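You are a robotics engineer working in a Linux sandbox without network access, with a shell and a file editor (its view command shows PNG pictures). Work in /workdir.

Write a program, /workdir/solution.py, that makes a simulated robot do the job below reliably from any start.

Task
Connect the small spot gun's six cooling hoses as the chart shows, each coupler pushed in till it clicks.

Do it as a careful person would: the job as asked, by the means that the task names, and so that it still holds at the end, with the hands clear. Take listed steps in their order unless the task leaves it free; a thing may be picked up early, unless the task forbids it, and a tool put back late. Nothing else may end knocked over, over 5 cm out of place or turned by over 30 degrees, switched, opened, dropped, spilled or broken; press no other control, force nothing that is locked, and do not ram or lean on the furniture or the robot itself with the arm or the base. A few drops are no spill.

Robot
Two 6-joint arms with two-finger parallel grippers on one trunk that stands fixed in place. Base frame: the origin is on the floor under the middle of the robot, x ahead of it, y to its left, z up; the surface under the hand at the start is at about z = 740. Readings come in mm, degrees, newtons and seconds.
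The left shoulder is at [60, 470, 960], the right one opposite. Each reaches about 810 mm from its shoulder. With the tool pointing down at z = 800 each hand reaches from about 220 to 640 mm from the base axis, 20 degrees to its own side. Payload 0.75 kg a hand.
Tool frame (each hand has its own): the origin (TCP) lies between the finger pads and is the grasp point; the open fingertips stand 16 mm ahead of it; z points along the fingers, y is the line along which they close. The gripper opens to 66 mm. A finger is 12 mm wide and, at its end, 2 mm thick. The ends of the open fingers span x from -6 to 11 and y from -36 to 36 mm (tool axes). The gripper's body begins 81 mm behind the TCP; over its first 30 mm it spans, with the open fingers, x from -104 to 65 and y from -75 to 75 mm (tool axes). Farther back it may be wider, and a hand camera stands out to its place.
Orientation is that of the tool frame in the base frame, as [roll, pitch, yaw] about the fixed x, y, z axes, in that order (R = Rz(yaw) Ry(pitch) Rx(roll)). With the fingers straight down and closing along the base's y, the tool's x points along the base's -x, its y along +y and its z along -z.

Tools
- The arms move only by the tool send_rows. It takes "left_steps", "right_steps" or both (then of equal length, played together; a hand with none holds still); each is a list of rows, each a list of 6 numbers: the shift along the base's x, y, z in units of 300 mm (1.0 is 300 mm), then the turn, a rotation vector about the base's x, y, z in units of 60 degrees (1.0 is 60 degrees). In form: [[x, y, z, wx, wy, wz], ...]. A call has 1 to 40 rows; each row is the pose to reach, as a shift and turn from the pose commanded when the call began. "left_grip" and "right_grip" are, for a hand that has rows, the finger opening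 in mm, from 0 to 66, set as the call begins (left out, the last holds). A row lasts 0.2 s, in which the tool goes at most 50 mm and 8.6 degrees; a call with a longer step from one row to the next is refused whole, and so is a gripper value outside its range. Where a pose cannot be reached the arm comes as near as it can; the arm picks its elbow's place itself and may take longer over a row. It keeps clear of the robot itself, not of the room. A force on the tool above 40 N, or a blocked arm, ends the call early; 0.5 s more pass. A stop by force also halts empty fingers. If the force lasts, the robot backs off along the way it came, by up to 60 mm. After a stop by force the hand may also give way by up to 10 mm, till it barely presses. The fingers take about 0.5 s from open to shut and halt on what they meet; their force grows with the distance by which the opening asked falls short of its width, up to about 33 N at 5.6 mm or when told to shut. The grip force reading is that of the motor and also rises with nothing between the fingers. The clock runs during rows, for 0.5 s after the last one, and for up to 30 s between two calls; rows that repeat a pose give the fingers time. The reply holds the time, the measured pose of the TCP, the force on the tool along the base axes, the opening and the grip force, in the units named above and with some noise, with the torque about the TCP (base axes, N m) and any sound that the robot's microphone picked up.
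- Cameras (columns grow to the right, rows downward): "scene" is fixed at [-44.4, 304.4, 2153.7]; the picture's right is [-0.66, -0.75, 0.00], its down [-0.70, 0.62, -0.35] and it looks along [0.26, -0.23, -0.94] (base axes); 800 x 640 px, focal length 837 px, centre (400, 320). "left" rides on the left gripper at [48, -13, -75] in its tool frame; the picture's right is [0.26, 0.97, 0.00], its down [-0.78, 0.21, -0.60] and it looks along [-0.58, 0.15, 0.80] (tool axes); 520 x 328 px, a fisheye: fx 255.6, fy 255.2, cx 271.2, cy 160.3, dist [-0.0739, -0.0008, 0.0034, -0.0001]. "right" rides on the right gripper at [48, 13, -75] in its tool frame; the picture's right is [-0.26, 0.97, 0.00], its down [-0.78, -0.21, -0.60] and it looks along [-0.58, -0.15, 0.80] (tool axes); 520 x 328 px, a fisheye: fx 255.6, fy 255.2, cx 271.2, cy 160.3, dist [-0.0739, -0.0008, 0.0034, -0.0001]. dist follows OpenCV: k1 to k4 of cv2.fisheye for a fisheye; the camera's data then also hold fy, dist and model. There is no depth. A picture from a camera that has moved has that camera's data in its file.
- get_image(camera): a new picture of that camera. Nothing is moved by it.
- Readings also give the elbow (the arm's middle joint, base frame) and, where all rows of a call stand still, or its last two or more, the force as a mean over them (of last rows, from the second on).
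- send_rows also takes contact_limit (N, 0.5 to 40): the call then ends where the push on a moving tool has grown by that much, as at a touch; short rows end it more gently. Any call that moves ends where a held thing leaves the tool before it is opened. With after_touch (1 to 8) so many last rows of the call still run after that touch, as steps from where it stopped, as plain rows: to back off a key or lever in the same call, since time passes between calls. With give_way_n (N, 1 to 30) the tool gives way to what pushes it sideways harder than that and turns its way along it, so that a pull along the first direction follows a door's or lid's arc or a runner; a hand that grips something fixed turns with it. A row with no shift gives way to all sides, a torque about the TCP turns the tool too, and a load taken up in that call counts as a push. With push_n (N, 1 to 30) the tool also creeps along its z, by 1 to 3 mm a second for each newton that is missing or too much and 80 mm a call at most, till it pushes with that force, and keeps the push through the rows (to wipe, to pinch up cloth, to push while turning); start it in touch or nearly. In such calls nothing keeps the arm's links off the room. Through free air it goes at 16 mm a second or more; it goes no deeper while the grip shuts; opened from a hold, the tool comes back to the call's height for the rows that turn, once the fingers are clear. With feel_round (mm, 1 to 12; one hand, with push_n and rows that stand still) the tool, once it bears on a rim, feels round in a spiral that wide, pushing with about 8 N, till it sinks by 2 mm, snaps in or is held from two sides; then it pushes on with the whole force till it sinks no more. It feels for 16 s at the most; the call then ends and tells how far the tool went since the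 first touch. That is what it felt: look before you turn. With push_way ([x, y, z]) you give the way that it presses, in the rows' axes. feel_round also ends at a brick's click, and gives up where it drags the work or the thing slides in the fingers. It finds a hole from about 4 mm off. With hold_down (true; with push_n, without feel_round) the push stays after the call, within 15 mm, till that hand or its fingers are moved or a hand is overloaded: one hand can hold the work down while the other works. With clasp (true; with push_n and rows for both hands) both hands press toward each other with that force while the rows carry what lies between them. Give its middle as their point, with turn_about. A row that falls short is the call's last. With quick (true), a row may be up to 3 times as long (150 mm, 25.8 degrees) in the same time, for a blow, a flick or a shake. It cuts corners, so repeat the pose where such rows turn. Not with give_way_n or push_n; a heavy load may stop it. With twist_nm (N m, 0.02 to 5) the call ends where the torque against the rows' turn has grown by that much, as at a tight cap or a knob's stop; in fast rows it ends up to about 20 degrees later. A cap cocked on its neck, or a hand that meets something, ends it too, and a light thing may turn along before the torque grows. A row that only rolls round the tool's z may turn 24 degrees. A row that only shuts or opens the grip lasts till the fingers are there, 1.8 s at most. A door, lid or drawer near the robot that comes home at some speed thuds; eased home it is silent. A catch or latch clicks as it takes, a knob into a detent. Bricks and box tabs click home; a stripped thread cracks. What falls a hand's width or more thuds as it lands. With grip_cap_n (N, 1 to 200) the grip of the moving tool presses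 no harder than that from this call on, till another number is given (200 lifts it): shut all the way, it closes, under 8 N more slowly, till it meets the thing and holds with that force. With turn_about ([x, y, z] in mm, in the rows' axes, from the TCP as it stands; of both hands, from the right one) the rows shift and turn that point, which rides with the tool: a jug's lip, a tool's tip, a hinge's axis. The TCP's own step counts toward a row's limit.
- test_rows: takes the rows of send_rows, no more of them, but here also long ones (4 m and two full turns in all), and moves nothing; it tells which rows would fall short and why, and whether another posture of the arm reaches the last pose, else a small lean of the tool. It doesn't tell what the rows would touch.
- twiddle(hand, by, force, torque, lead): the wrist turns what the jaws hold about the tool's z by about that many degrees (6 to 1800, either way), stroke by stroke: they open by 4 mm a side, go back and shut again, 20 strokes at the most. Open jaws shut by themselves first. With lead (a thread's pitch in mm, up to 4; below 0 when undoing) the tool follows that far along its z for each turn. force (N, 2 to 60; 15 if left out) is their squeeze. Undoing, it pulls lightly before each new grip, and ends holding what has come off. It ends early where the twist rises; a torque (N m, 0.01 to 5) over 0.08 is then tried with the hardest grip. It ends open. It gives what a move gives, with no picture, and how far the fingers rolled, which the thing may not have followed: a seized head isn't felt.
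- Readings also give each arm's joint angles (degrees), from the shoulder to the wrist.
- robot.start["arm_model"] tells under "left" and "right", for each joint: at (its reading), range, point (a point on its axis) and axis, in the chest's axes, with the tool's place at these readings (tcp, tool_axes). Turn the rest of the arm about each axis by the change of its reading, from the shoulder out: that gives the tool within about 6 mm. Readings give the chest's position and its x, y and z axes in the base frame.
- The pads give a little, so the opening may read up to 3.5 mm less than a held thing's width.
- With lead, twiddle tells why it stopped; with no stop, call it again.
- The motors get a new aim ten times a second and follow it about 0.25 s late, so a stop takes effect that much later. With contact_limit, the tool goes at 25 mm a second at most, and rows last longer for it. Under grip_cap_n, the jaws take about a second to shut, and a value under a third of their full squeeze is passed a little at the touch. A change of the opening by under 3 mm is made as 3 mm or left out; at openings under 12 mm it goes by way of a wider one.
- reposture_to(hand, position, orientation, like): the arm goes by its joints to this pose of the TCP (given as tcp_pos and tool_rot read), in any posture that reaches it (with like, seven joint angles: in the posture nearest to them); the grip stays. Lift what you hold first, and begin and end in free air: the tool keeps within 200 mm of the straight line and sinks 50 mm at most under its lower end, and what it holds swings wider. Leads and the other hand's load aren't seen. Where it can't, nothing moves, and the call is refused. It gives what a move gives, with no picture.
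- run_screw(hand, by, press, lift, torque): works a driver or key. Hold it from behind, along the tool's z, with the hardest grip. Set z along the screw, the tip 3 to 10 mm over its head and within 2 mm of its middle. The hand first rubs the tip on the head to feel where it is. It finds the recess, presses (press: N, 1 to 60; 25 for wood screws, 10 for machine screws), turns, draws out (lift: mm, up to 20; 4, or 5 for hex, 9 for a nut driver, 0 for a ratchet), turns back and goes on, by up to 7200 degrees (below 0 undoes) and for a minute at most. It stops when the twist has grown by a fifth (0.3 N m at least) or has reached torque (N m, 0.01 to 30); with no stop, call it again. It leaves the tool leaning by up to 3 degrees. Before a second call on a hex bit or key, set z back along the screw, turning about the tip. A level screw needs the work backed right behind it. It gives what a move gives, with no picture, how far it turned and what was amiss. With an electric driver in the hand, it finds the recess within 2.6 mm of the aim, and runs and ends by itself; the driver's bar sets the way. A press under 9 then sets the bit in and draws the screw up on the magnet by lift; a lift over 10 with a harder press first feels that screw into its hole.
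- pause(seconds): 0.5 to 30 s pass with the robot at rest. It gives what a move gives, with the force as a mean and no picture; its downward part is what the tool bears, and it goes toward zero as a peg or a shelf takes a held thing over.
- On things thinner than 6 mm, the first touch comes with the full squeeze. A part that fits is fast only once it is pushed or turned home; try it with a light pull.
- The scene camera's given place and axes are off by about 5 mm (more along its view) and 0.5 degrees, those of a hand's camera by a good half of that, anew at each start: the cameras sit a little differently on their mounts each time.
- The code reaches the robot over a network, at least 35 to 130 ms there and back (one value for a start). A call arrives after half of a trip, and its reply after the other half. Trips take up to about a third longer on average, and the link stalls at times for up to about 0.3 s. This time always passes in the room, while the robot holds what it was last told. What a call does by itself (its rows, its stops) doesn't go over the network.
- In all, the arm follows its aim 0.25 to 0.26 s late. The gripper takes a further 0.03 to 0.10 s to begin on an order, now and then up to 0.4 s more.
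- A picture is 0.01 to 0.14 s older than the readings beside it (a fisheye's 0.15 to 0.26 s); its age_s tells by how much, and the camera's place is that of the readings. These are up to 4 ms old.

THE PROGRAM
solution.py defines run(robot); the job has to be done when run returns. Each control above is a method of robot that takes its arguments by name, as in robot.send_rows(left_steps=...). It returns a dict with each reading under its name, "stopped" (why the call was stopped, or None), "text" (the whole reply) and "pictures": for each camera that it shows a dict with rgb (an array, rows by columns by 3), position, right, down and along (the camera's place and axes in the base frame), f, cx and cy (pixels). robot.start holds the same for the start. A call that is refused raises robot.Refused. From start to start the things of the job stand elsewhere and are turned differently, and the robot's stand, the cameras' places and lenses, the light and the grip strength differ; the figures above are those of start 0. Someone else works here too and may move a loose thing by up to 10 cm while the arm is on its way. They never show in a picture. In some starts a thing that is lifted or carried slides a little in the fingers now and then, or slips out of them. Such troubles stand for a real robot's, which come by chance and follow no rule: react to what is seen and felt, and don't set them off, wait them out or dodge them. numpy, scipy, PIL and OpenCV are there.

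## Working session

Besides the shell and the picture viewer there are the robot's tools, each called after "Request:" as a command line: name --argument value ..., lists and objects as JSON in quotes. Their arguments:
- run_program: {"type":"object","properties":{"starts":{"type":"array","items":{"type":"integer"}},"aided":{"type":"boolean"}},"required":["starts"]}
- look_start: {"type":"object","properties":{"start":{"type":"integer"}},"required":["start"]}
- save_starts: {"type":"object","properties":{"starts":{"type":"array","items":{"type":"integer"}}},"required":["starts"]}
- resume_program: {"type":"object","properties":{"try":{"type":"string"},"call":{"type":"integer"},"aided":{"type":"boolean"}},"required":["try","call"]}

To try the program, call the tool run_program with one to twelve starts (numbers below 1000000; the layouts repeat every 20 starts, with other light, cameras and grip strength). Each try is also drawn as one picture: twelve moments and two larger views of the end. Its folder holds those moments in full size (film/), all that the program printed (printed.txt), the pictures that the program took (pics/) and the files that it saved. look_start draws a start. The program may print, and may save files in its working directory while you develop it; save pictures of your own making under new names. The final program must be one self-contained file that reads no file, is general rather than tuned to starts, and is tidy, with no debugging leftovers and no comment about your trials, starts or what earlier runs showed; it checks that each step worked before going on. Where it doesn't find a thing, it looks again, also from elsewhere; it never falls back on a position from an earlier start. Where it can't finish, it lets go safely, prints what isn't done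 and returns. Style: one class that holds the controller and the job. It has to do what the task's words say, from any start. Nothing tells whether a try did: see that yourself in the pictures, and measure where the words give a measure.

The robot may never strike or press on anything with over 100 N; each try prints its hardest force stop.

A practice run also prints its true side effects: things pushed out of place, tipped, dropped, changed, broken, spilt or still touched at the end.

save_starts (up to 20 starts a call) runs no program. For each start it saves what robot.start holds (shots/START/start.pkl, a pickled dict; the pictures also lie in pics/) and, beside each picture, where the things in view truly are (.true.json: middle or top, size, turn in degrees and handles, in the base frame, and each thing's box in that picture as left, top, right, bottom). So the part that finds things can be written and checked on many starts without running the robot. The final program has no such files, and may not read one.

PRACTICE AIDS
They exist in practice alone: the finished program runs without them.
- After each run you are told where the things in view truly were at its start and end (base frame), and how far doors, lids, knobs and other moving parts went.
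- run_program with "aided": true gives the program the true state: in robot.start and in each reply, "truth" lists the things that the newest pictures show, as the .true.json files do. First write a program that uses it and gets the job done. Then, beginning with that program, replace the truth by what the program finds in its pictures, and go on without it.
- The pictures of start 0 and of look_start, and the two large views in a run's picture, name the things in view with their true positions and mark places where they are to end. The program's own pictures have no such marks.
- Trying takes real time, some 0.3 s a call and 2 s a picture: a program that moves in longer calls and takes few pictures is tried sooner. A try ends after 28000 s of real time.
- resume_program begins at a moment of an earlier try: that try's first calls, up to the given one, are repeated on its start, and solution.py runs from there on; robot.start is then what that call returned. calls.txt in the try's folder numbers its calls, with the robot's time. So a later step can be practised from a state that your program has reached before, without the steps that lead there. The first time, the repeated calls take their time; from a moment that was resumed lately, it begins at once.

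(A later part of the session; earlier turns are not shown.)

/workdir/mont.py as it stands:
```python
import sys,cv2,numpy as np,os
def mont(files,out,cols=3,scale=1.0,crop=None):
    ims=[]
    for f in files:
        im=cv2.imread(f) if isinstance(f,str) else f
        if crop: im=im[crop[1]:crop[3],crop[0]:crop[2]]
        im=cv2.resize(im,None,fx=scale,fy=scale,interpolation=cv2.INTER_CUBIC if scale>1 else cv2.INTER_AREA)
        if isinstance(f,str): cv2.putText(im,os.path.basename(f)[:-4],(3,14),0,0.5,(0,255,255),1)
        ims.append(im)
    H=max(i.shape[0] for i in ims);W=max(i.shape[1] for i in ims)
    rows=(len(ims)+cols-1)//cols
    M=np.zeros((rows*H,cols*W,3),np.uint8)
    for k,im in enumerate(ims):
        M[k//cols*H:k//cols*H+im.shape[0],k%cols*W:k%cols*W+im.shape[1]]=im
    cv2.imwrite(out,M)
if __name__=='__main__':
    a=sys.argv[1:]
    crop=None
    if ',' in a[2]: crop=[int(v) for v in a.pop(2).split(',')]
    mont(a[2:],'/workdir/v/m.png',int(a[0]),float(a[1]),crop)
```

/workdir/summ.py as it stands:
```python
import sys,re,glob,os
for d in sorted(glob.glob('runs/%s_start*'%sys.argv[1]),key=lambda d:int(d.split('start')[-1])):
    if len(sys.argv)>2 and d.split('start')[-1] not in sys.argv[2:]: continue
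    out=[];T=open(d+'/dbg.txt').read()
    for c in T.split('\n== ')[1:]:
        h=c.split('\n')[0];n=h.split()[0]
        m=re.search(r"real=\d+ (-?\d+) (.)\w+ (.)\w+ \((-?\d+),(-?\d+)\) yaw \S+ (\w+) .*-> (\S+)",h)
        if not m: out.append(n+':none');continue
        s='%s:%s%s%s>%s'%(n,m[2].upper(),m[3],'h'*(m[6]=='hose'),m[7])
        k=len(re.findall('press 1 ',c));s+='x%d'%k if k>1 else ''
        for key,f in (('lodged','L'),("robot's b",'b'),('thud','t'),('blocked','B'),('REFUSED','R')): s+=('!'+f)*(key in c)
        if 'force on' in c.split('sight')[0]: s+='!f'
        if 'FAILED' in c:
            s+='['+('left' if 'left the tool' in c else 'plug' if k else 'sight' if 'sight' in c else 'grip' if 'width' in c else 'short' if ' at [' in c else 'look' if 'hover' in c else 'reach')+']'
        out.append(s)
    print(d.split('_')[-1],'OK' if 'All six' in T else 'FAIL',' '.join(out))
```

Request:
run_program --starts '[40,41,42,44,45,46,47,48,49,50,51,57]'

```text
start 40: the program ran to its end; ended at 872 s after 508 calls; force stops 16, the hardest at 40 N; side effects: none; picture: runs/025_start40/film.png
truly, at the start (base frame, mm): blue cooling hose middle [222.0, -67.0, 745.0]; blue hose coupler middle [222.0, 183.0, 748.0], turned 0.0 degrees; blue hose coupler middle [221.0, -317.0, 748.0], turned 0.0 degrees; blue cooling hose middle [270.0, 31.0, 745.0]; blue hose coupler middle [269.0, 281.0, 748.0], turned 0.0 degrees; blue hose coupler middle [271.0, -219.0, 748.0], turned 0.0 degrees; blue cooling hose middle [326.0, -33.0, 745.0]; blue hose coupler middle [322.0, 217.0, 748.0], turned 1.0 degrees; blue hose coupler middle [330.0, -283.0, 748.0], turned 1.0 degrees; red cooling hose middle [348.0, 70.0, 745.0]; red hose coupler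 middle [349.0, 320.0, 748.0], turned 0.0 degrees; red hose coupler middle [348.0, -180.0, 748.0], turned 0.0 degrees; red cooling hose middle [399.0, -112.0, 747.0]; red hose coupler middle [468.0, 128.0, 749.0], turned -110.0 degrees; red hose coupler middle [356.0, -358.0, 748.0], turned -7.0 degrees; red cooling hose middle [429.0, 132.0, 745.0]
truly, at the end (base frame, mm): blue cooling hose middle [347.0, 172.0, 777.0]; blue hose coupler middle [472.0, 256.0, 802.0], turned -89.0 degrees; blue hose coupler middle [472.0, 90.0, 802.0], turned -89.0 degrees; blue cooling hose middle [362.0, -131.0, 789.0]; blue hose coupler middle [471.0, 18.0, 802.0], turned -92.0 degrees; blue hose coupler middle [472.0, -285.0, 802.0], turned -88.0 degrees; blue cooling hose middle [350.0, -51.0, 776.0]; blue hose coupler middle [471.0, 54.0, 802.0], turned -85.0 degrees; blue hose coupler middle [472.0, -155.0, 802.0], turned -90.0 degrees; red cooling hose middle [353.0, 100.0, 777.0]; red hose coupler middle [472.0, 220.0, 802.0], turned -90.0 degrees; red hose coupler middle [472.0, -18.0, 802.0], turned -90.0 degrees; red cooling hose middle [346.0, -124.0, 773.0]; red hose coupler middle [472.0, -54.0, 802.0], turned 87.0 degrees; red hose coupler middle [472.0, -191.0, 802.0], turned 132.0 degrees; red cooling hose middle [354.0, -206.0, 773.0]
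All six hoses are connected.

start 41: the program ran to its end; ended at 865 s after 538 calls; force stops 17, the hardest at 40 N; side effects: none; picture: runs/025_start41/film.png
truly, at the start (base frame, mm): blue cooling hose middle [221.0, -20.0, 745.0]; blue hose coupler middle [229.0, 230.0, 748.0], turned -2.0 degrees; blue hose coupler middle [213.0, -270.0, 748.0], turned -2.0 degrees; blue cooling hose middle [287.0, 53.0, 745.0]; blue hose coupler middle [293.0, 303.0, 748.0], turned -1.0 degrees; blue hose coupler middle [282.0, -197.0, 748.0], turned -1.0 degrees; blue cooling hose middle [302.0, -81.0, 745.0]; blue hose coupler middle [316.0, 168.0, 748.0], turned -3.0 degrees; blue hose coupler middle [288.0, -331.0, 748.0], turned -3.0 degrees; red cooling hose middle [356.0, 68.0, 745.0]; red hose coupler middle [356.0, 318.0, 748.0], turned 0.0 degrees; red hose coupler middle [356.0, -182.0, 748.0], turned 0.0 degrees; red cooling hose middle [398.0, -69.0, 745.0]; red hose coupler middle [388.0, 180.0, 748.0], turned 3.0 degrees; red hose coupler middle [408.0, -319.0, 748.0], turned 3.0 degrees; red cooling hose middle [469.0, 143.0, 745.0]
truly, at the end (base frame, mm): blue cooling hose middle [346.0, 174.0, 777.0]; blue hose coupler middle [472.0, 256.0, 802.0], turned -88.0 degrees; blue hose coupler middle [472.0, 90.0, 802.0], turned -90.0 degrees; blue cooling hose middle [363.0, -130.0, 789.0]; blue hose coupler middle [472.0, 18.0, 802.0], turned -95.0 degrees; blue hose coupler middle [472.0, -285.0, 802.0], turned -89.0 degrees; blue cooling hose middle [350.0, -51.0, 776.0]; blue hose coupler middle [471.0, 54.0, 802.0], turned -38.0 degrees; blue hose coupler middle [472.0, -155.0, 802.0], turned -91.0 degrees; red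 cooling hose middle [353.0, 101.0, 776.0]; red hose coupler middle [471.0, 220.0, 802.0], turned -88.0 degrees; red hose coupler middle [472.0, -18.0, 802.0], turned -90.0 degrees; red cooling hose middle [347.0, -121.0, 772.0]; red hose coupler middle [472.0, -54.0, 802.0], turned 5.0 degrees; red hose coupler middle [472.0, -191.0, 801.0], turned -93.0 degrees; red cooling hose middle [354.0, -206.0, 772.0]
All six hoses are connected.

start 42: the program ran to its end; ended at 1007 s after 562 calls; force stops 17, the hardest at 40 N; side effects: none; picture: runs/025_start42/film.png
truly, at the start (base frame, mm): blue cooling hose middle [262.0, -101.0, 745.0]; blue hose coupler middle [249.0, 149.0, 748.0], turned 3.0 degrees; blue hose coupler middle [275.0, -351.0, 748.0], turned 3.0 degrees; blue cooling hose middle [305.0, 81.0, 745.0]; blue hose coupler middle [336.0, 329.0, 748.0], turned -7.0 degrees; blue hose coupler middle [278.0, -167.0, 748.0], turned -7.0 degrees; blue cooling hose middle [312.0, -88.0, 747.0]; blue hose coupler middle [275.0, 159.0, 749.0], turned -74.0 degrees; blue hose coupler middle [328.0, -337.0, 748.0], turned 5.0 degrees; red cooling hose middle [384.0, 109.0, 745.0]; red hose coupler middle [446.0, 351.0, 748.0], turned -17.0 degrees; red hose coupler middle [335.0, -136.0, 748.0], turned -12.0 degrees; red cooling hose middle [470.0, -122.0, 745.0]; red hose coupler middle [467.0, 128.0, 748.0], turned 1.0 degrees; red hose coupler middle [473.0, -372.0, 748.0], turned 1.0 degrees; red cooling hose middle [427.0, -91.0, 745.0]
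truly, at the end (base frame, mm): blue cooling hose middle [347.0, -106.0, 782.0]; blue hose coupler middle [471.0, 3.0, 802.0], turned -86.0 degrees; blue hose coupler middle [472.0, -205.0, 802.0], turned -91.0 degrees; blue cooling hose middle [348.0, 124.0, 773.0]; blue hose coupler middle [472.0, 206.0, 802.0], turned -66.0 degrees; blue hose coupler middle [471.0, 40.0, 802.0], turned -88.0 degrees; blue cooling hose middle [362.0, -183.0, 784.0]; blue hose coupler middle [472.0, -32.0, 802.0], turned -89.0 degrees; blue hose coupler middle [472.0, -335.0, 802.0], turned -91.0 degrees; red cooling hose middle [357.0, 39.0, 773.0]; red hose coupler middle [472.0, 170.0, 802.0], turned -89.0 degrees; red hose coupler middle [472.0, -68.0, 802.0], turned -90.0 degrees; red cooling hose middle [355.0, -255.0, 772.0]; red hose coupler middle [472.0, -140.0, 802.0], turned 90.0 degrees; red hose coupler middle [472.0, -371.0, 802.0], turned 90.0 degrees; red cooling hose middle [353.0, -146.0, 776.0]
All six hoses are connected.

start 44: the program ran to its end; ended at 1336 s after 727 calls; force stops 33, the hardest at 40 N; side effects: gh red hose a on the floor; gh red hose b on the floor; picture: runs/025_start44/film.png
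truly, at the start (base frame, mm): blue cooling hose middle [238.0, -33.0, 745.0]; blue hose coupler middle [213.0, 216.0, 748.0], turned 6.0 degrees; blue hose coupler middle [263.0, -282.0, 748.0], turned 6.0 degrees; blue cooling hose middle [255.0, 111.0, 745.0]; blue hose coupler middle [232.0, 360.0, 748.0], turned 5.0 degrees; blue hose coupler middle [277.0, -139.0, 748.0], turned 5.0 degrees; blue cooling hose middle [351.0, -161.0, 745.0]; blue hose coupler middle [302.0, 84.0, 748.0], turned 8.0 degrees; blue hose coupler middle [404.0, -405.0, 748.0], turned 7.0 degrees; red cooling hose middle [372.0, -71.0, 747.0]; red hose coupler middle [431.0, 171.0, 748.0], turned -11.0 degrees; red hose coupler middle [301.0, -310.0, 749.0], turned 168.0 degrees; red cooling hose middle [352.0, 31.0, 748.0]; red hose coupler middle [314.0, 278.0, 748.0], turned 7.0 degrees; red hose coupler middle [400.0, -214.0, 749.0], turned -75.0 degrees; red cooling hose middle [464.0, 138.0, 745.0]
truly, at the end (base frame, mm): blue cooling hose middle [363.0, -132.0, 785.0]; blue hose coupler middle [472.0, 18.0, 802.0], turned -90.0 degrees; blue hose coupler middle [472.0, -285.0, 802.0], turned -90.0 degrees; blue cooling hose middle [347.0, 174.0, 774.0]; blue hose coupler middle [471.0, 256.0, 802.0], turned -89.0 degrees; blue hose coupler middle [472.0, 90.0, 802.0], turned -89.0 degrees; blue cooling hose middle [352.0, -49.0, 770.0]; blue hose coupler middle [472.0, 54.0, 802.0], turned 77.0 degrees; blue hose coupler middle [472.0, -155.0, 802.0], turned -114.0 degrees; red cooling hose middle [346.0, -120.0, 773.0]; red hose coupler middle [472.0, -54.0, 802.0], turned -91.0 degrees; red hose coupler middle [471.0, -191.0, 802.0], turned -86.0 degrees; red cooling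 hose middle [355.0, 99.0, 772.0]; red hose coupler middle [472.0, 220.0, 802.0], turned -89.0 degrees; red hose coupler middle [472.0, -18.0, 802.0], turned -93.0 degrees; orange weld cap carton middle [345.0, -560.0, 753.0], turned -82.0 degrees
cycle limit

start 45: the program ran to its end; ended at 1101 s after 641 calls; force stops 16, the hardest at 40 N; side effects: none; picture: runs/025_start45/film.png
truly, at the start (base frame, mm): blue cooling hose middle [310.0, -26.0, 749.0]; blue hose coupler middle [389.0, 205.0, 749.0], turned 154.0 degrees; blue hose coupler middle [296.0, -273.0, 748.0], turned 0.0 degrees; blue cooling hose middle [297.0, 171.0, 745.0]; blue hose coupler middle [272.0, 420.0, 748.0], turned 1.0 degrees; blue hose coupler middle [323.0, -77.0, 748.0], turned 3.0 degrees; blue cooling hose middle [351.0, -13.0, 745.0]; blue hose coupler middle [357.0, 237.0, 748.0], turned 6.0 degrees; blue hose coupler middle [347.0, -263.0, 748.0], turned 1.0 degrees; red cooling hose middle [406.0, 184.0, 745.0]; red hose coupler middle [420.0, 434.0, 748.0], turned -2.0 degrees; red hose coupler middle [392.0, -65.0, 748.0], turned -3.0 degrees; red cooling hose middle [471.0, -109.0, 745.0]; red hose coupler middle [486.0, 140.0, 748.0], turned 15.0 degrees; red hose coupler middle [427.0, -355.0, 748.0], turned -12.0 degrees; red cooling hose middle [436.0, -113.0, 747.0]
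truly, at the end (base frame, mm): blue cooling hose middle [413.0, -83.0, 784.0]; blue hose coupler middle [521.0, 68.0, 802.0], turned 91.0 degrees; blue hose coupler middle [522.0, -235.0, 802.0], turned 89.0 degrees; blue cooling hose middle [398.0, 222.0, 771.0]; blue hose coupler middle [522.0, 306.0, 802.0], turned 26.0 degrees; blue hose coupler middle [522.0, 140.0, 802.0], turned 112.0 degrees; blue cooling hose middle [398.0, -2.0, 785.0]; blue hose coupler middle [522.0, 104.0, 802.0], turned 109.0 degrees; blue hose coupler middle [521.0, -105.0, 802.0], turned 91.0 degrees; red cooling hose middle [403.0, 150.0, 779.0]; red hose coupler middle [522.0, 270.0, 802.0], turned 87.0 degrees; red hose coupler middle [522.0, 32.0, 802.0], turned 90.0 degrees; red cooling hose middle [404.0, -157.0, 772.0]; red hose coupler middle [522.0, -40.0, 802.0], turned -88.0 degrees; red hose coupler middle [522.0, -271.0, 802.0], turned 148.0 degrees; red cooling hose middle [398.0, -73.0, 772.0]
All six hoses are connected.

start 46: the program ran to its end; ended at 800 s after 485 calls; force stops 19, the hardest at 40 N; side effects: none; picture: runs/025_start46/film.png
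truly, at the start (base frame, mm): blue cooling hose middle [224.0, -25.0, 745.0]; blue hose coupler middle [207.0, 224.0, 748.0], turned 12.0 degrees; blue hose coupler middle [219.0, -274.0, 748.0], turned -1.0 degrees; blue cooling hose middle [254.0, 108.0, 745.0]; blue hose coupler middle [246.0, 358.0, 748.0], turned 7.0 degrees; blue hose coupler middle [255.0, -142.0, 748.0], turned 2.0 degrees; blue cooling hose middle [386.0, -68.0, 745.0]; blue hose coupler middle [455.0, 172.0, 748.0], turned -12.0 degrees; blue hose coupler middle [321.0, -309.0, 748.0], turned -10.0 degrees; red cooling hose middle [312.0, 45.0, 745.0]; red hose coupler middle [292.0, 294.0, 748.0], turned 4.0 degrees; red hose coupler middle [331.0, -204.0, 748.0], turned -179.0 degrees; red cooling hose middle [365.0, -61.0, 748.0]; red hose coupler middle [314.0, 183.0, 748.0], turned 21.0 degrees; red hose coupler middle [389.0, -309.0, 748.0], turned 2.0 degrees; red cooling hose middle [416.0, -24.0, 748.0]
truly, at the end (base frame, mm): blue cooling hose middle [362.0, -133.0, 787.0]; blue hose coupler middle [472.0, 18.0, 802.0], turned -92.0 degrees; blue hose coupler middle [471.0, -285.0, 802.0], turned -91.0 degrees; blue cooling hose middle [349.0, -52.0, 777.0]; blue hose coupler middle [470.0, 54.0, 802.0], turned -90.0 degrees; blue hose coupler middle [472.0, -155.0, 802.0], turned -93.0 degrees; blue cooling hose middle [348.0, 172.0, 773.0]; blue hose coupler middle [472.0, 256.0, 802.0], turned 89.0 degrees; blue hose coupler middle [471.0, 90.0, 802.0], turned 75.0 degrees; red cooling hose middle [353.0, 101.0, 777.0]; red hose coupler middle [471.0, 220.0, 802.0], turned -90.0 degrees; red hose coupler middle [472.0, -18.0, 802.0], turned -91.0 degrees; red cooling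 hose middle [346.0, -118.0, 777.0]; red hose coupler middle [472.0, -54.0, 802.0], turned -60.0 degrees; red hose coupler middle [472.0, -191.0, 802.0], turned -90.0 degrees; red cooling hose middle [354.0, -206.0, 772.0]
All six hoses are connected.

start 47: the program ran to its end; ended at 1266 s after 687 calls; force stops 23, the hardest at 41 N; side effects: none; picture: runs/025_start47/film.png
truly, at the start (base frame, mm): blue cooling hose middle [244.0, -104.0, 745.0]; blue hose coupler middle [244.0, 146.0, 748.0], turned 0.0 degrees; blue hose coupler middle [245.0, -354.0, 748.0], turned 0.0 degrees; blue cooling hose middle [272.0, 108.0, 745.0]; blue hose coupler middle [277.0, 358.0, 748.0], turned -1.0 degrees; blue hose coupler middle [268.0, -142.0, 748.0], turned -1.0 degrees; blue cooling hose middle [301.0, -150.0, 745.0]; blue hose coupler middle [311.0, 100.0, 748.0], turned -1.0 degrees; blue hose coupler middle [292.0, -400.0, 748.0], turned -1.0 degrees; red cooling hose middle [468.0, 13.0, 745.0]; red hose coupler middle [475.0, 263.0, 748.0], turned 0.0 degrees; red hose coupler middle [458.0, -237.0, 748.0], turned -2.0 degrees; red cooling hose middle [505.0, -129.0, 747.0]; red hose coupler middle [487.0, 120.0, 748.0], turned 5.0 degrees; red hose coupler middle [522.0, -378.0, 749.0], turned -84.0 degrees; red cooling hose middle [371.0, 99.0, 745.0]
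truly, at the end (base frame, mm): blue cooling hose middle [349.0, -61.0, 780.0]; blue hose coupler middle [472.0, 54.0, 802.0], turned -88.0 degrees; blue hose coupler middle [471.0, -156.0, 802.0], turned -78.0 degrees; blue cooling hose middle [354.0, 142.0, 774.0]; blue hose coupler middle [472.0, 256.0, 802.0], turned -88.0 degrees; blue hose coupler middle [472.0, 89.0, 802.0], turned 118.0 degrees; blue cooling hose middle [366.0, -132.0, 773.0]; blue hose coupler middle [472.0, 18.0, 802.0], turned -86.0 degrees; blue hose coupler middle [471.0, -285.0, 802.0], turned -92.0 degrees; red cooling hose middle [360.0, 81.0, 773.0]; red hose coupler middle [472.0, 220.0, 801.0], turned -89.0 degrees; red hose coupler middle [472.0, -18.0, 802.0], turned -89.0 degrees; red cooling hose middle [350.0, -102.0, 775.0]; red hose coupler middle [472.0, -54.0, 802.0], turned 86.0 degrees; red hose coupler middle [472.0, -191.0, 802.0], turned 138.0 degrees; red cooling hose middle [352.0, -193.0, 784.0]
All six hoses are connected.

start 48: the program ran to its end; ended at 1101 s after 648 calls; force stops 31, the hardest at 40 N; side effects: none; picture: runs/025_start48/film.png
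truly, at the start (base frame, mm): blue cooling hose middle [280.0, -22.0, 745.0]; blue hose coupler middle [278.0, 228.0, 748.0], turned 0.0 degrees; blue hose coupler middle [281.0, -272.0, 748.0], turned 0.0 degrees; blue cooling hose middle [321.0, 151.0, 745.0]; blue hose coupler middle [311.0, 400.0, 748.0], turned 2.0 degrees; blue hose coupler middle [331.0, -99.0, 748.0], turned 2.0 degrees; blue cooling hose middle [466.0, -14.0, 749.0]; blue hose coupler middle [491.0, 234.0, 750.0], turned 173.0 degrees; blue hose coupler middle [451.0, -263.0, 748.0], turned -3.0 degrees; red cooling hose middle [427.0, 209.0, 748.0]; red hose coupler middle [390.0, 455.0, 748.0], turned -1.0 degrees; red hose coupler middle [488.0, -33.0, 749.0], turned -163.0 degrees; red cooling hose middle [478.0, 129.0, 747.0]; red hose coupler middle [521.0, 375.0, 748.0], turned -3.0 degrees; red hose coupler middle [423.0, -114.0, 748.0], turned -9.0 degrees; red cooling hose middle [495.0, 150.0, 745.0]
truly, at the end (base frame, mm): blue cooling hose middle [413.0, -32.0, 783.0]; blue hose coupler middle [522.0, 118.0, 802.0], turned -37.0 degrees; blue hose coupler middle [522.0, -185.0, 802.0], turned -92.0 degrees; blue cooling hose middle [398.0, 270.0, 773.0]; blue hose coupler middle [522.0, 356.0, 802.0], turned -91.0 degrees; blue hose coupler middle [522.0, 190.0, 802.0], turned 92.0 degrees; blue cooling hose middle [406.0, 16.0, 794.0]; blue hose coupler middle [522.0, 153.0, 802.0], turned 91.0 degrees; blue hose coupler middle [522.0, -55.0, 802.0], turned 89.0 degrees; red cooling hose middle [402.0, -108.0, 785.0]; red hose coupler middle [522.0, 10.0, 802.0], turned -95.0 degrees; red hose coupler middle [522.0, -221.0, 802.0], turned 72.0 degrees; red cooling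 hose middle [410.0, 185.0, 772.0]; red hose coupler middle [522.0, 320.0, 802.0], turned 90.0 degrees; red hose coupler middle [522.0, 82.0, 802.0], turned 91.0 degrees; red cooling hose middle [401.0, 2.0, 774.0]
All six hoses are connected.

start 49: the program ran to its end; ended at 894 s after 535 calls; force stops 23, the hardest at 40 N; side effects: none; picture: runs/025_start49/film.png
truly, at the start (base frame, mm): blue cooling hose middle [251.0, -143.0, 745.0]; blue hose coupler middle [217.0, 105.0, 748.0], turned 8.0 degrees; blue hose coupler middle [286.0, -390.0, 748.0], turned 8.0 degrees; blue cooling hose middle [253.0, 56.0, 745.0]; blue hose coupler middle [234.0, 306.0, 748.0], turned 4.0 degrees; blue hose coupler middle [271.0, -193.0, 748.0], turned 4.0 degrees; blue cooling hose middle [454.0, -168.0, 751.0]; blue hose coupler middle [468.0, 78.0, 748.0], turned -4.0 degrees; blue hose coupler middle [394.0, -408.0, 748.0], turned 144.0 degrees; red cooling hose middle [300.0, 68.0, 745.0]; red hose coupler middle [272.0, 317.0, 748.0], turned 7.0 degrees; red hose coupler middle [328.0, -180.0, 748.0], turned 7.0 degrees; red cooling hose middle [411.0, -145.0, 748.0]; red hose coupler middle [365.0, 100.0, 748.0], turned 14.0 degrees; red hose coupler middle [460.0, -390.0, 749.0], turned -75.0 degrees; red cooling hose middle [441.0, 103.0, 745.0]
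truly, at the end (base frame, mm): blue cooling hose middle [362.0, -134.0, 788.0]; blue hose coupler middle [472.0, 18.0, 802.0], turned -97.0 degrees; blue hose coupler middle [472.0, -285.0, 802.0], turned 93.0 degrees; blue cooling hose middle [348.0, 174.0, 773.0]; blue hose coupler middle [472.0, 256.0, 802.0], turned -87.0 degrees; blue hose coupler middle [472.0, 90.0, 802.0], turned -89.0 degrees; blue cooling hose middle [354.0, -55.0, 774.0]; blue hose coupler middle [472.0, 54.0, 802.0], turned 90.0 degrees; blue hose coupler middle [472.0, -155.0, 802.0], turned 91.0 degrees; red cooling hose middle [346.0, -121.0, 773.0]; red hose coupler middle [472.0, -54.0, 802.0], turned -90.0 degrees; red hose coupler middle [472.0, -191.0, 802.0], turned 104.0 degrees; red cooling hose middle [351.0, -204.0, 779.0]; red hose coupler middle [471.0, -90.0, 802.0], turned 82.0 degrees; red hose coupler middle [471.0, -321.0, 802.0], turned -89.0 degrees; red cooling hose middle [355.0, 101.0, 771.0]
All six hoses are connected.

start 50: the program ran to its end; ended at 1054 s after 613 calls; force stops 23, the hardest at 48 N; side effects: none; picture: runs/025_start50/film.png
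truly, at the start (base frame, mm): blue cooling hose middle [250.0, -7.0, 745.0]; blue hose coupler middle [246.0, 243.0, 748.0], turned 1.0 degrees; blue hose coupler middle [254.0, -257.0, 748.0], turned 1.0 degrees; blue cooling hose middle [281.0, 139.0, 745.0]; blue hose coupler middle [305.0, 388.0, 748.0], turned -8.0 degrees; blue hose coupler middle [266.0, -110.0, 748.0], turned -6.0 degrees; blue cooling hose middle [403.0, -49.0, 751.0]; blue hose coupler middle [478.0, 186.0, 749.0], turned 160.0 degrees; blue hose coupler middle [393.0, -294.0, 748.0], turned 8.0 degrees; red cooling hose middle [370.0, 208.0, 745.0]; red hose coupler middle [366.0, 458.0, 748.0], turned -1.0 degrees; red hose coupler middle [405.0, -38.0, 748.0], turned 18.0 degrees; red cooling hose middle [477.0, -25.0, 745.0]; red hose coupler middle [453.0, 224.0, 748.0], turned 17.0 degrees; red hose coupler middle [500.0, -274.0, 748.0], turned 10.0 degrees; red cooling hose middle [435.0, 210.0, 745.0]
truly, at the end (base frame, mm): blue cooling hose middle [363.0, -35.0, 786.0]; blue hose coupler middle [471.0, 118.0, 802.0], turned -90.0 degrees; blue hose coupler middle [472.0, -185.0, 802.0], turned -104.0 degrees; blue cooling hose middle [346.0, 273.0, 780.0]; blue hose coupler middle [472.0, 356.0, 802.0], turned 122.0 degrees; blue hose coupler middle [472.0, 189.0, 802.0], turned -87.0 degrees; blue cooling hose middle [354.0, 41.0, 781.0]; blue hose coupler middle [472.0, 154.0, 802.0], turned 90.0 degrees; blue hose coupler middle [472.0, -55.0, 801.0], turned 89.0 degrees; red cooling hose middle [358.0, 175.0, 782.0]; red hose coupler middle [472.0, 319.0, 802.0], turned 92.0 degrees; red hose coupler middle [472.0, 82.0, 802.0], turned 91.0 degrees; red cooling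 hose middle [354.0, -106.0, 771.0]; red hose coupler middle [472.0, 10.0, 801.0], turned 10.0 degrees; red hose coupler middle [472.0, -221.0, 802.0], turned -98.0 degrees; red cooling hose middle [360.0, 20.0, 779.0]
All six hoses are connected.

start 51: the program ran to its end; ended at 1561 s after 867 calls; force stops 20, the hardest at 49 N; side effects: none; picture: runs/025_start51/film.png
truly, at the start (base frame, mm): blue cooling hose middle [285.0, -91.0, 745.0]; blue hose coupler middle [276.0, 159.0, 748.0], turned 2.0 degrees; blue hose coupler middle [295.0, -340.0, 748.0], turned 2.0 degrees; blue cooling hose middle [309.0, -3.0, 745.0]; blue hose coupler middle [307.0, 247.0, 748.0], turned 1.0 degrees; blue hose coupler middle [311.0, -253.0, 748.0], turned 1.0 degrees; blue cooling hose middle [360.0, -57.0, 745.0]; blue hose coupler middle [358.0, 194.0, 748.0], turned 0.0 degrees; blue hose coupler middle [361.0, -307.0, 748.0], turned 0.0 degrees; red cooling hose middle [397.0, 20.0, 745.0]; red hose coupler middle [418.0, 269.0, 748.0], turned -4.0 degrees; red hose coupler middle [376.0, -229.0, 748.0], turned -4.0 degrees; red cooling hose middle [480.0, -134.0, 745.0]; red hose coupler middle [525.0, 111.0, 748.0], turned -12.0 degrees; red hose coupler middle [418.0, -376.0, 748.0], turned -16.0 degrees; red cooling hose middle [488.0, -43.0, 748.0]
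truly, at the end (base frame, mm): blue cooling hose middle [413.0, -183.0, 783.0]; blue hose coupler middle [522.0, -32.0, 802.0], turned -88.0 degrees; blue hose coupler middle [521.0, -335.0, 802.0], turned -94.0 degrees; blue cooling hose middle [398.0, 121.0, 773.0]; blue hose coupler middle [522.0, 206.0, 802.0], turned -90.0 degrees; blue hose coupler middle [522.0, 40.0, 802.0], turned -91.0 degrees; blue cooling hose middle [399.0, -101.0, 781.0]; blue hose coupler middle [522.0, 4.0, 802.0], turned -92.0 degrees; blue hose coupler middle [522.0, -205.0, 802.0], turned -90.0 degrees; red cooling hose middle [398.0, 41.0, 745.0]; red hose coupler middle [330.0, 269.0, 749.0], turned -144.0 degrees; red hose coupler middle [349.0, -192.0, 749.0], turned -32.0 degrees; red cooling hose middle [404.0, -254.0, 771.0]; red hose coupler middle [522.0, -140.0, 802.0], turned -87.0 degrees; red hose coupler middle [522.0, -371.0, 802.0], turned 155.0 degrees; red cooling hose middle [397.0, -179.0, 772.0]
cycle limit

start 57: the program ran to its end; ended at 1013 s after 606 calls; force stops 24, the hardest at 45 N; side effects: none; picture: runs/025_start57/film.png
truly, at the start (base frame, mm): blue cooling hose middle [228.0, 10.0, 745.0]; blue hose coupler middle [221.0, 260.0, 748.0], turned 2.0 degrees; blue hose coupler middle [236.0, -240.0, 748.0], turned 2.0 degrees; blue cooling hose middle [265.0, 73.0, 745.0]; blue hose coupler middle [260.0, 323.0, 748.0], turned 1.0 degrees; blue hose coupler middle [270.0, -177.0, 748.0], turned 1.0 degrees; blue cooling hose middle [305.0, -71.0, 745.0]; blue hose coupler middle [314.0, 179.0, 748.0], turned -2.0 degrees; blue hose coupler middle [296.0, -321.0, 748.0], turned -2.0 degrees; red cooling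 hose middle [462.0, 125.0, 745.0]; red hose coupler middle [438.0, 373.0, 748.0], turned 3.0 degrees; red hose coupler middle [482.0, -125.0, 748.0], turned 5.0 degrees; red cooling hose middle [439.0, -161.0, 745.0]; red hose coupler middle [451.0, 89.0, 748.0], turned 65.0 degrees; red hose coupler middle [427.0, -411.0, 748.0], turned -2.0 degrees; red cooling hose middle [432.0, 12.0, 749.0]
truly, at the end (base frame, mm): blue cooling hose middle [362.0, -136.0, 791.0]; blue hose coupler middle [471.0, 18.0, 802.0], turned -89.0 degrees; blue hose coupler middle [472.0, -285.0, 802.0], turned -94.0 degrees; blue cooling hose middle [350.0, -35.0, 781.0]; blue hose coupler middle [472.0, 54.0, 802.0], turned -85.0 degrees; blue hose coupler middle [472.0, -155.0, 802.0], turned -91.0 degrees; blue cooling hose middle [348.0, 175.0, 774.0]; blue hose coupler middle [472.0, 256.0, 802.0], turned -73.0 degrees; blue hose coupler middle [472.0, 90.0, 802.0], turned -90.0 degrees; red cooling hose middle [355.0, 102.0, 774.0]; red hose coupler middle [472.0, 220.0, 802.0], turned 91.0 degrees; red hose coupler middle [472.0, -18.0, 802.0], turned 87.0 degrees; red cooling hose middle [353.0, -156.0, 774.0]; red hose coupler middle [472.0, -54.0, 802.0], turned -91.0 degrees; red hose coupler middle [472.0, -192.0, 802.0], turned -88.0 degrees; red cooling hose middle [355.0, -192.0, 777.0]
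All six hoses are connected.
```

```bash
cd /workdir && python3 summ.py 025; python3 mont.py 4 0.48 $(ls runs/025_start44/top*.jpg | head -32)
```

```text
start40 OK 1:Rb>~ 2:Lr>~ 3:Rr>~ 4:Lr>~ 5:Rr>~!f 6:Rr>F 7:Rr>6 8:Rr>5 9:Rr>D 10:Lb>2 11:Rb>C 12:Lr>Bx2 13:Rr>4[short] 14:Lr>4 15:Lb>3 16:Rb>E 17:Lb>A 18:Lb>1
start41 OK 1:Rr>~ 2:Lr>~ 3:Rr>~!b!t 4:Rr>F 5:Rr>6 6:Rr>5 7:Rr>D!b[sight] 8:Rr>D!b 9:Lb>2x2 10:Rb>C 11:Lb>3[sight] 12:Rb>E[short] 13:Lr>B 14:Rr>4x2 15:Lb>3 16:Rb>E 17:Lb>A 18:Lb>1!b
start42 OK 1:Rb>~ 2:Lr>~ 3:Rr>~ 4:Rr>~ 5:Rrh>~ 6:Rr>6 7:Rr>F 8:Rr>5 9:Rr>D!b[short] 10:Rr>D!b[short] 11:Rrh>~ 12:Rr>D 13:Rr>4[left] 14:Rr>4 15:Lr>B 16:Rb>E 17:Rb>3[sight] 18:Rb>3 19:Lb>2 20:Rb>C 21:Rb>1[short] 22:Lb>A 23:Rb>1
start44 FAIL 1:Rr>~ 2:Lr>~ 3:Rr>4 4:Lrh>~ 5:Lr>B 6:Lb>2[short] 7:Rb>C 8:Lb>2[sight] 9:Rb>2 10:Lr>5 11:Rr>D 12:Rr>F[short] 13:Lrh>~ 14:Rr>F!b[short] 15:Lr>6 16:Rrh>~!f 17:Rrh>~!f 18:Rrh>~!f 19:Rrh>~!f 20:Rrh>~!f 21:Rrh>~!f 22:Rrh>~!f 23:Rrh>~!f 24:Rrh>~!f 25:Rrh>~!f 26:Rr>6~!L 27:Lb>3 28:Rb>E 29:Lb>A 30:Lb>1[short] 31:Lbh>~ 32:Lb>1 33:Rr>~!t 34:none 35:none 36:none 37:none 38:none 39:none 40:none 41:none 42:none 43:none 44:none 45:none 46:none
start45 OK 1:Lb>~ 2:Lr>~ 3:Rr>~ 4:Rr>F 5:Lr>6 6:Lr>5 7:Rr>Dx2 8:Lb>3 9:Rb>E[left] 10:Rb>E 11:Lr>~ 12:Lb>A 13:Lb>1 14:Lr>~[look] 15:Lr>~ 16:Lr>4 17:Lr>B 18:Rb>~ 19:Rbh>~ 20:Lb>2[short] 21:Rb>C[left] 22:Lbh>~ 23:Lb>2[short] 24:Rb>C 25:Lb>2[short] 26:Lbh>~ 27:Lb>2[left] 28:Lb>2
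start46 OK 1:Rr>~ 2:Lr>~ 3:Rr>~ 4:Rr>~!b!t 5:Lb>A 6:Lb>1 7:Rr>Fx2 8:Rr>6 9:Rr>4 10:Lr>B 11:Rb>C 12:Lb>2 13:Rr>5 14:Rr>D 15:Rb>E 16:Rb>3
start47 OK 1:Lr>~!b 2:Lr>~ 3:Rr>~ 4:Rr>~ 5:Rr>5 6:Rr>D 7:Lb>3 8:Rb>E 9:Lr>B 10:Lrh>~ 11:Rr>4[short] 12:Rr>4[short] 13:Lrh>~ 14:Rr>4 15:Rb>C 16:Lb>2[short] 17:Lbh>~ 18:Lb>2[short] 19:Lb>2[short] 20:Rbh>~ 21:Lbh>~ 22:Lb>2 23:Rrh>~[grip] 24:Lb>1 25:Lb>A 26:Lrh>~ 27:Rr>Fx2 28:Rr>6[sight] 29:Rrh>~!f 30:Rr>6
start48 OK 1:Rr>~ 2:Rb>~ 3:Lb>~ 4:Rr>~ 5:Rr>D!L[plug] 6:Rr>D 7:Lr>5 8:Lr>B 9:Lr>4[sight] 10:Lrh>~ 11:Lrh>~ 12:Lr>4 13:Lb>3x2 14:Rb>E 15:Lb>2 16:Rb>C 17:Rr>~ 18:Rr>F 19:Lr>6[short] 20:Rrh>~ 21:Rr>6x2!L 22:Lb>1 23:Lb>A
start49 OK 1:Rr>~ 2:Rr>~ 3:Rr>~ 4:Lb>~ 5:Rr>4 6:Lr>B 7:Rb>C 8:Rbh>~ 9:Lb>2 10:Rr>D 11:Lr>5 12:Rr>6 13:Rr>F 14:Rb>E 15:Rb>3 16:Lb>A 17:Lb>1[short] 18:Rbh>~ 19:Lb>1x2
start50 OK 1:Lb>~[grip] 2:Rr>~ 3:Lr>~ 4:Lr>~ 5:Lr>6 6:Rr>F 7:Rb>C 8:Lb>2[short] 9:Lb>2[short] 10:Lbh>~ 11:Lbh>~ 12:Lb>2 13:Lr>D[look] 14:Lrh>~ 15:Rr>D[reach] 16:Lr>~ 17:Rr>D[short] 18:Lr>~ 19:Lr>D 20:Lr>5 21:Rb>E 22:Lb>3 23:Lr>4x2!L 24:Lr>B 25:Lb>A 26:Lb>1
start51 FAIL 1:Lr>~ 2:Rr>~ 3:Lr>~ 4:Rr>Fx6 5:Rr>6 6:Rr>D 7:Rr>5[sight] 8:Rr>5 9:Lb>3[short] 10:Rb>E[short] 11:Rb>E 12:Rb>3[left] 13:Rb>3 14:Lb>2[short] 15:Rb>C[short] 16:Lb>2[short] 17:Lbh>~!f 18:Lb>2[short] 19:Lb>2[short] 20:Rb>C[short] 21:Lbh>~ 22:Lb>2[short] 23:Rb>C 24:Lb>2 25:Lr>B!f[short] 26:Rr>4[look] 27:Lrh>~ 28:Rb>1 29:Lb>A[short] 30:Lb>A[short] 31:Lbh>~ 32:Lb>A 33:Lr>B[short] 34:Rr>4[look] 35:Lrh>~ 36:Lrh>~!f 37:Rr>4[grip] 38:Lr>B[short] 39:Lrh>~ 40:Lr>B[short] 41:Lr>B[short] 42:Lrh>~ 43:Lr>B[short] 44:Lr>B[short] 45:Lrh>~ 46:Lr>B
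start57 OK 1:Lr>~[grip] 2:Rr>~ 3:Rr>~ 4:Rr>D 5:Rrh>~[look] 6:Rr>5 7:Rr>F 8:Rr>6 9:Lr>4 10:Lrh>~ 11:Lr>B 12:Lb>2 13:Rb>C 14:Rb>E 15:Lb>3 16:Rbh>~ 17:Lb>~ 18:Lbh>~ 19:Lb>A 20:Lbh>~ 21:Lb>1[sight] 22:Lb>1[grip] 23:Lb>1x3
```

View /workdir/v/m.png

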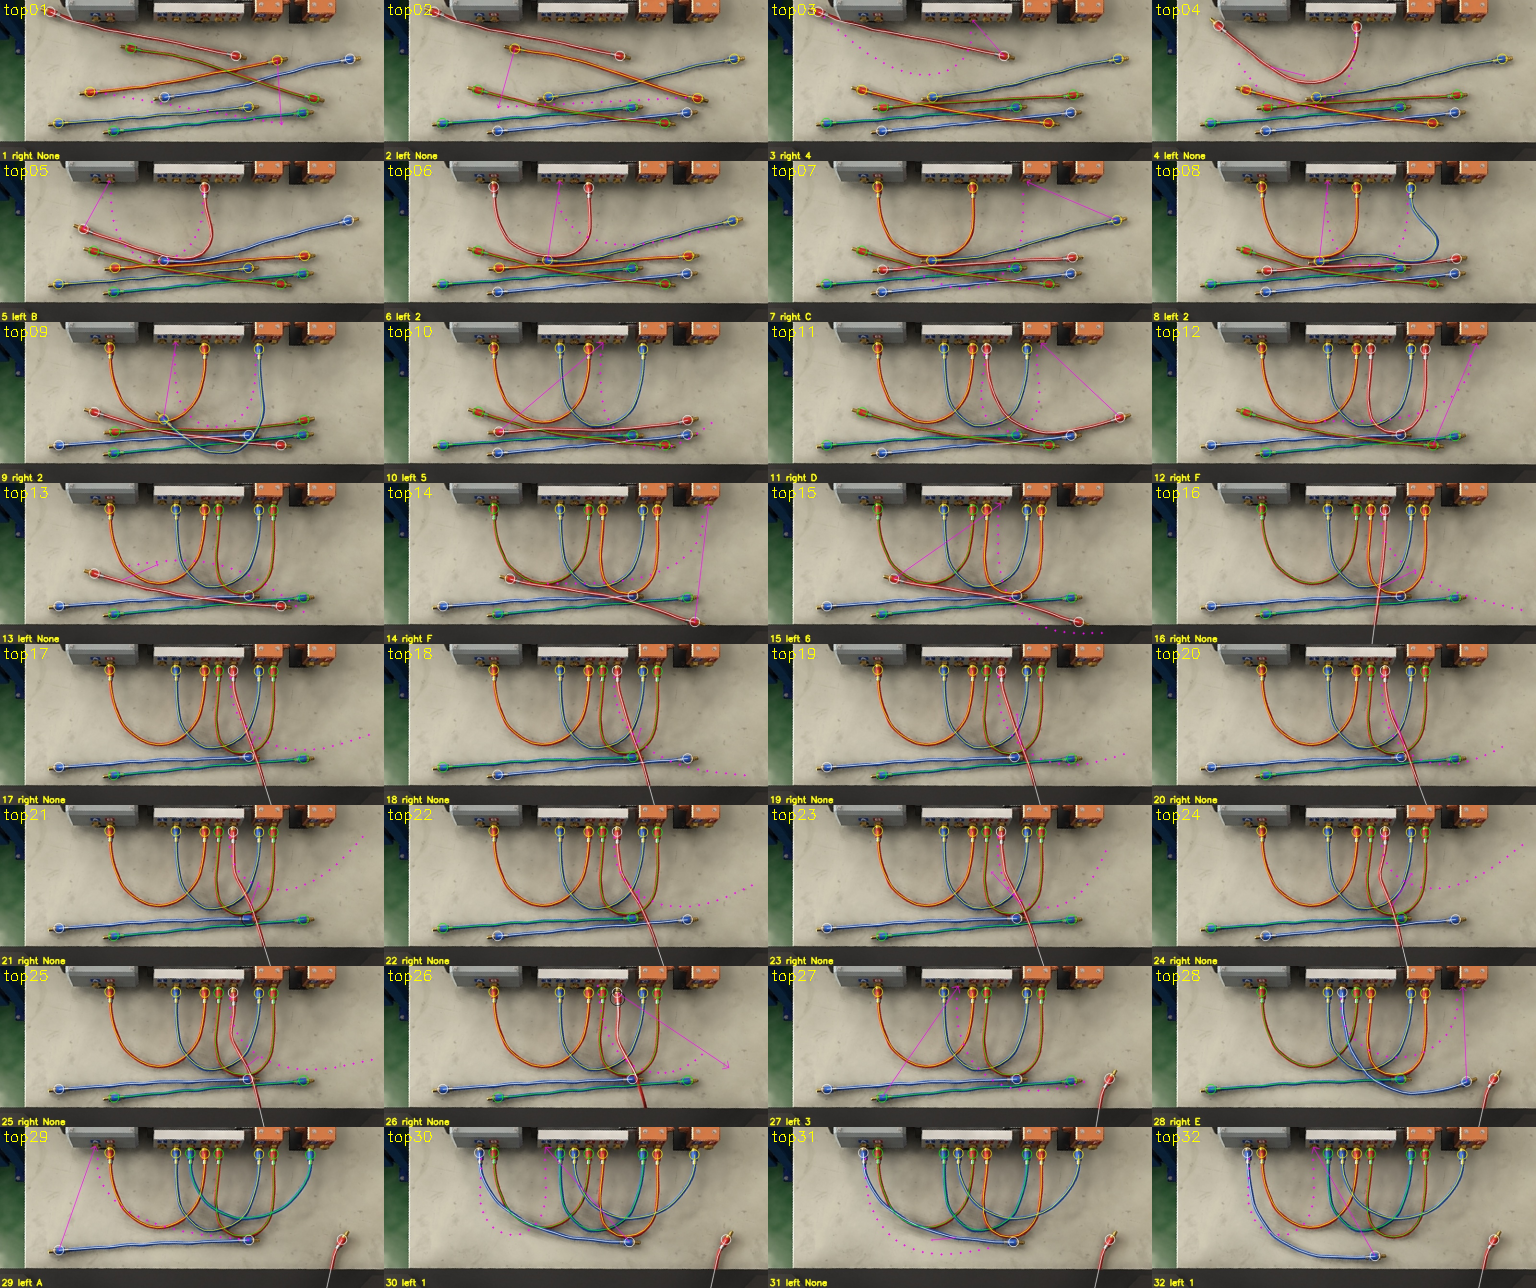

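```bash
cd /workdir && python3 mont.py 4 0.48 $(ls runs/025_start51/top*.jpg | sed -n '1,5p;9,14p;17,21p;24,28p;33,43p'); awk '/^== 16 /,/^== 19 /' runs/025_start44/dbg.txt | cut -c1-200 | grep -v '^  blue'
```

```text
== 16 t=634 real=946 -40 right red (285,-68) yaw 172 hose tilt 0 lean 0 flip -> ~ (334,-164) yaw -108
  hover: reg [-0.7 -2.4 -9.6] 0.93 fit [-0.4 -0.1 28. ] [-0.   1.5  1.3] clear 0.81
  near: fit [-0.4 -0.  28.6] [-0.   1.5 -0. ] 0.91
   at [-2.6  1.  -8.8] [-5.9, -11.3, 4.5]
   at [ 0.3  2.  -1.9] [1.1, 0.4, 4.4]
   at [ 0.1 -1.1  0.1] [2.3, 3.7, 5.2]
  width 5.9 15.0
   !! 653.0 right ['stopped in row 13 (right hand): the force on the tool passed its limit at 40 N (the r']
   !! 656.3 right ['stopped in row 13 (right hand): the force on the tool passed its limit at 40 N (the r']
  red [-85, -20, -19, 70] [['4', 'B', 8], ['5', 'D', 10], ['6', ((12, -223), 0.0), 26]]
    option -100 plug_plans none
    option -72 shift [  12. -223.] 18 right red (296,-131) yaw -160 hose tilt 0 lean 0 flip -> ~ (319,-141) yaw -87
== 17 t=668 real=1007 -54 right red (296,-131) yaw -160 hose tilt 0 lean 0 flip -> ~ (319,-141) yaw -87
  hover: reg [-2.7  3.6 -9.6] 0.86 fit [-3.7  6.3 35.6] [-0.   2.1  3. ] clear 0.89
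  near: fit [-3.6  6.1 34.8] [-0.   2.1  1.4] 0.94
   at [-0.7  1.2 -8.8] [2.3, 2.3, 5.5]
   at [ 0.2  0.1 -1.2] [0.6, 2.4, 5.1]
   at [ 0.4 -1.1  1.1] [-7.4, -11.5, 3.4]
  width 5.4 15.1
   !! 686.1 right ['stopped in row 11 (right hand): the force on the tool passed its limit at 40 N (the r']
   !! 688.4 right ['stopped in row 9 (right hand): the force on the tool passed its limit at 40 N (the re']
  red [-91, -19, -19, 66] [['4', 'B', 8], ['5', 'D', 10], ['6', ((9, -216), 0.0), 26]]
    option -100 plug_plans none
    option -64 shift [   9. -216.] 21 right red (296,-132) yaw -159 hose tilt 0 lean 0 flip -> ~ (341,-146) yaw -115
== 18 t=701 real=1068 -43 right red (296,-132) yaw -159 hose tilt 0 lean 0 flip -> ~ (341,-146) yaw -115
  hover: reg [-2.7  3.6 -9.6] 0.84 fit [-4.1  7.1 36.4] [-0.   1.9  2.9] clear 0.89
  near: fit [-3.9  6.6 35.4] [-0.   1.9  1.5] 0.94
   at [-0.2 -0.  -5.7] [-2.6, -3.9, 3.8]
   at [-2.3  1.9 -4. ] [2.0, 3.2, 5.7]
   at [ 0.2 -0.1  0.5] [-1.0, -1.4, 3.2]
  width 5.4 14.6
   !! 718.2 right ['stopped in row 11 (right hand): the force on the tool passed its limit at 40 N (the r']
  red [-92, -19, -17, 13] [['4', 'B', 8], ['5', 'D', 9], ['6', ((11, -221), 0.0), 26]]
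    option -100 plug_plans none
    option -56 shift [  11. -221.] 37 right red (297,-135) yaw -158 hose tilt 0 lean 0 flip -> ~ (378,-124) yaw -110
== 19 t=733 real=1126 -19 right red (297,-135) yaw -158 hose tilt 0 lean 0 flip -> ~ (378,-124) yaw -110
```

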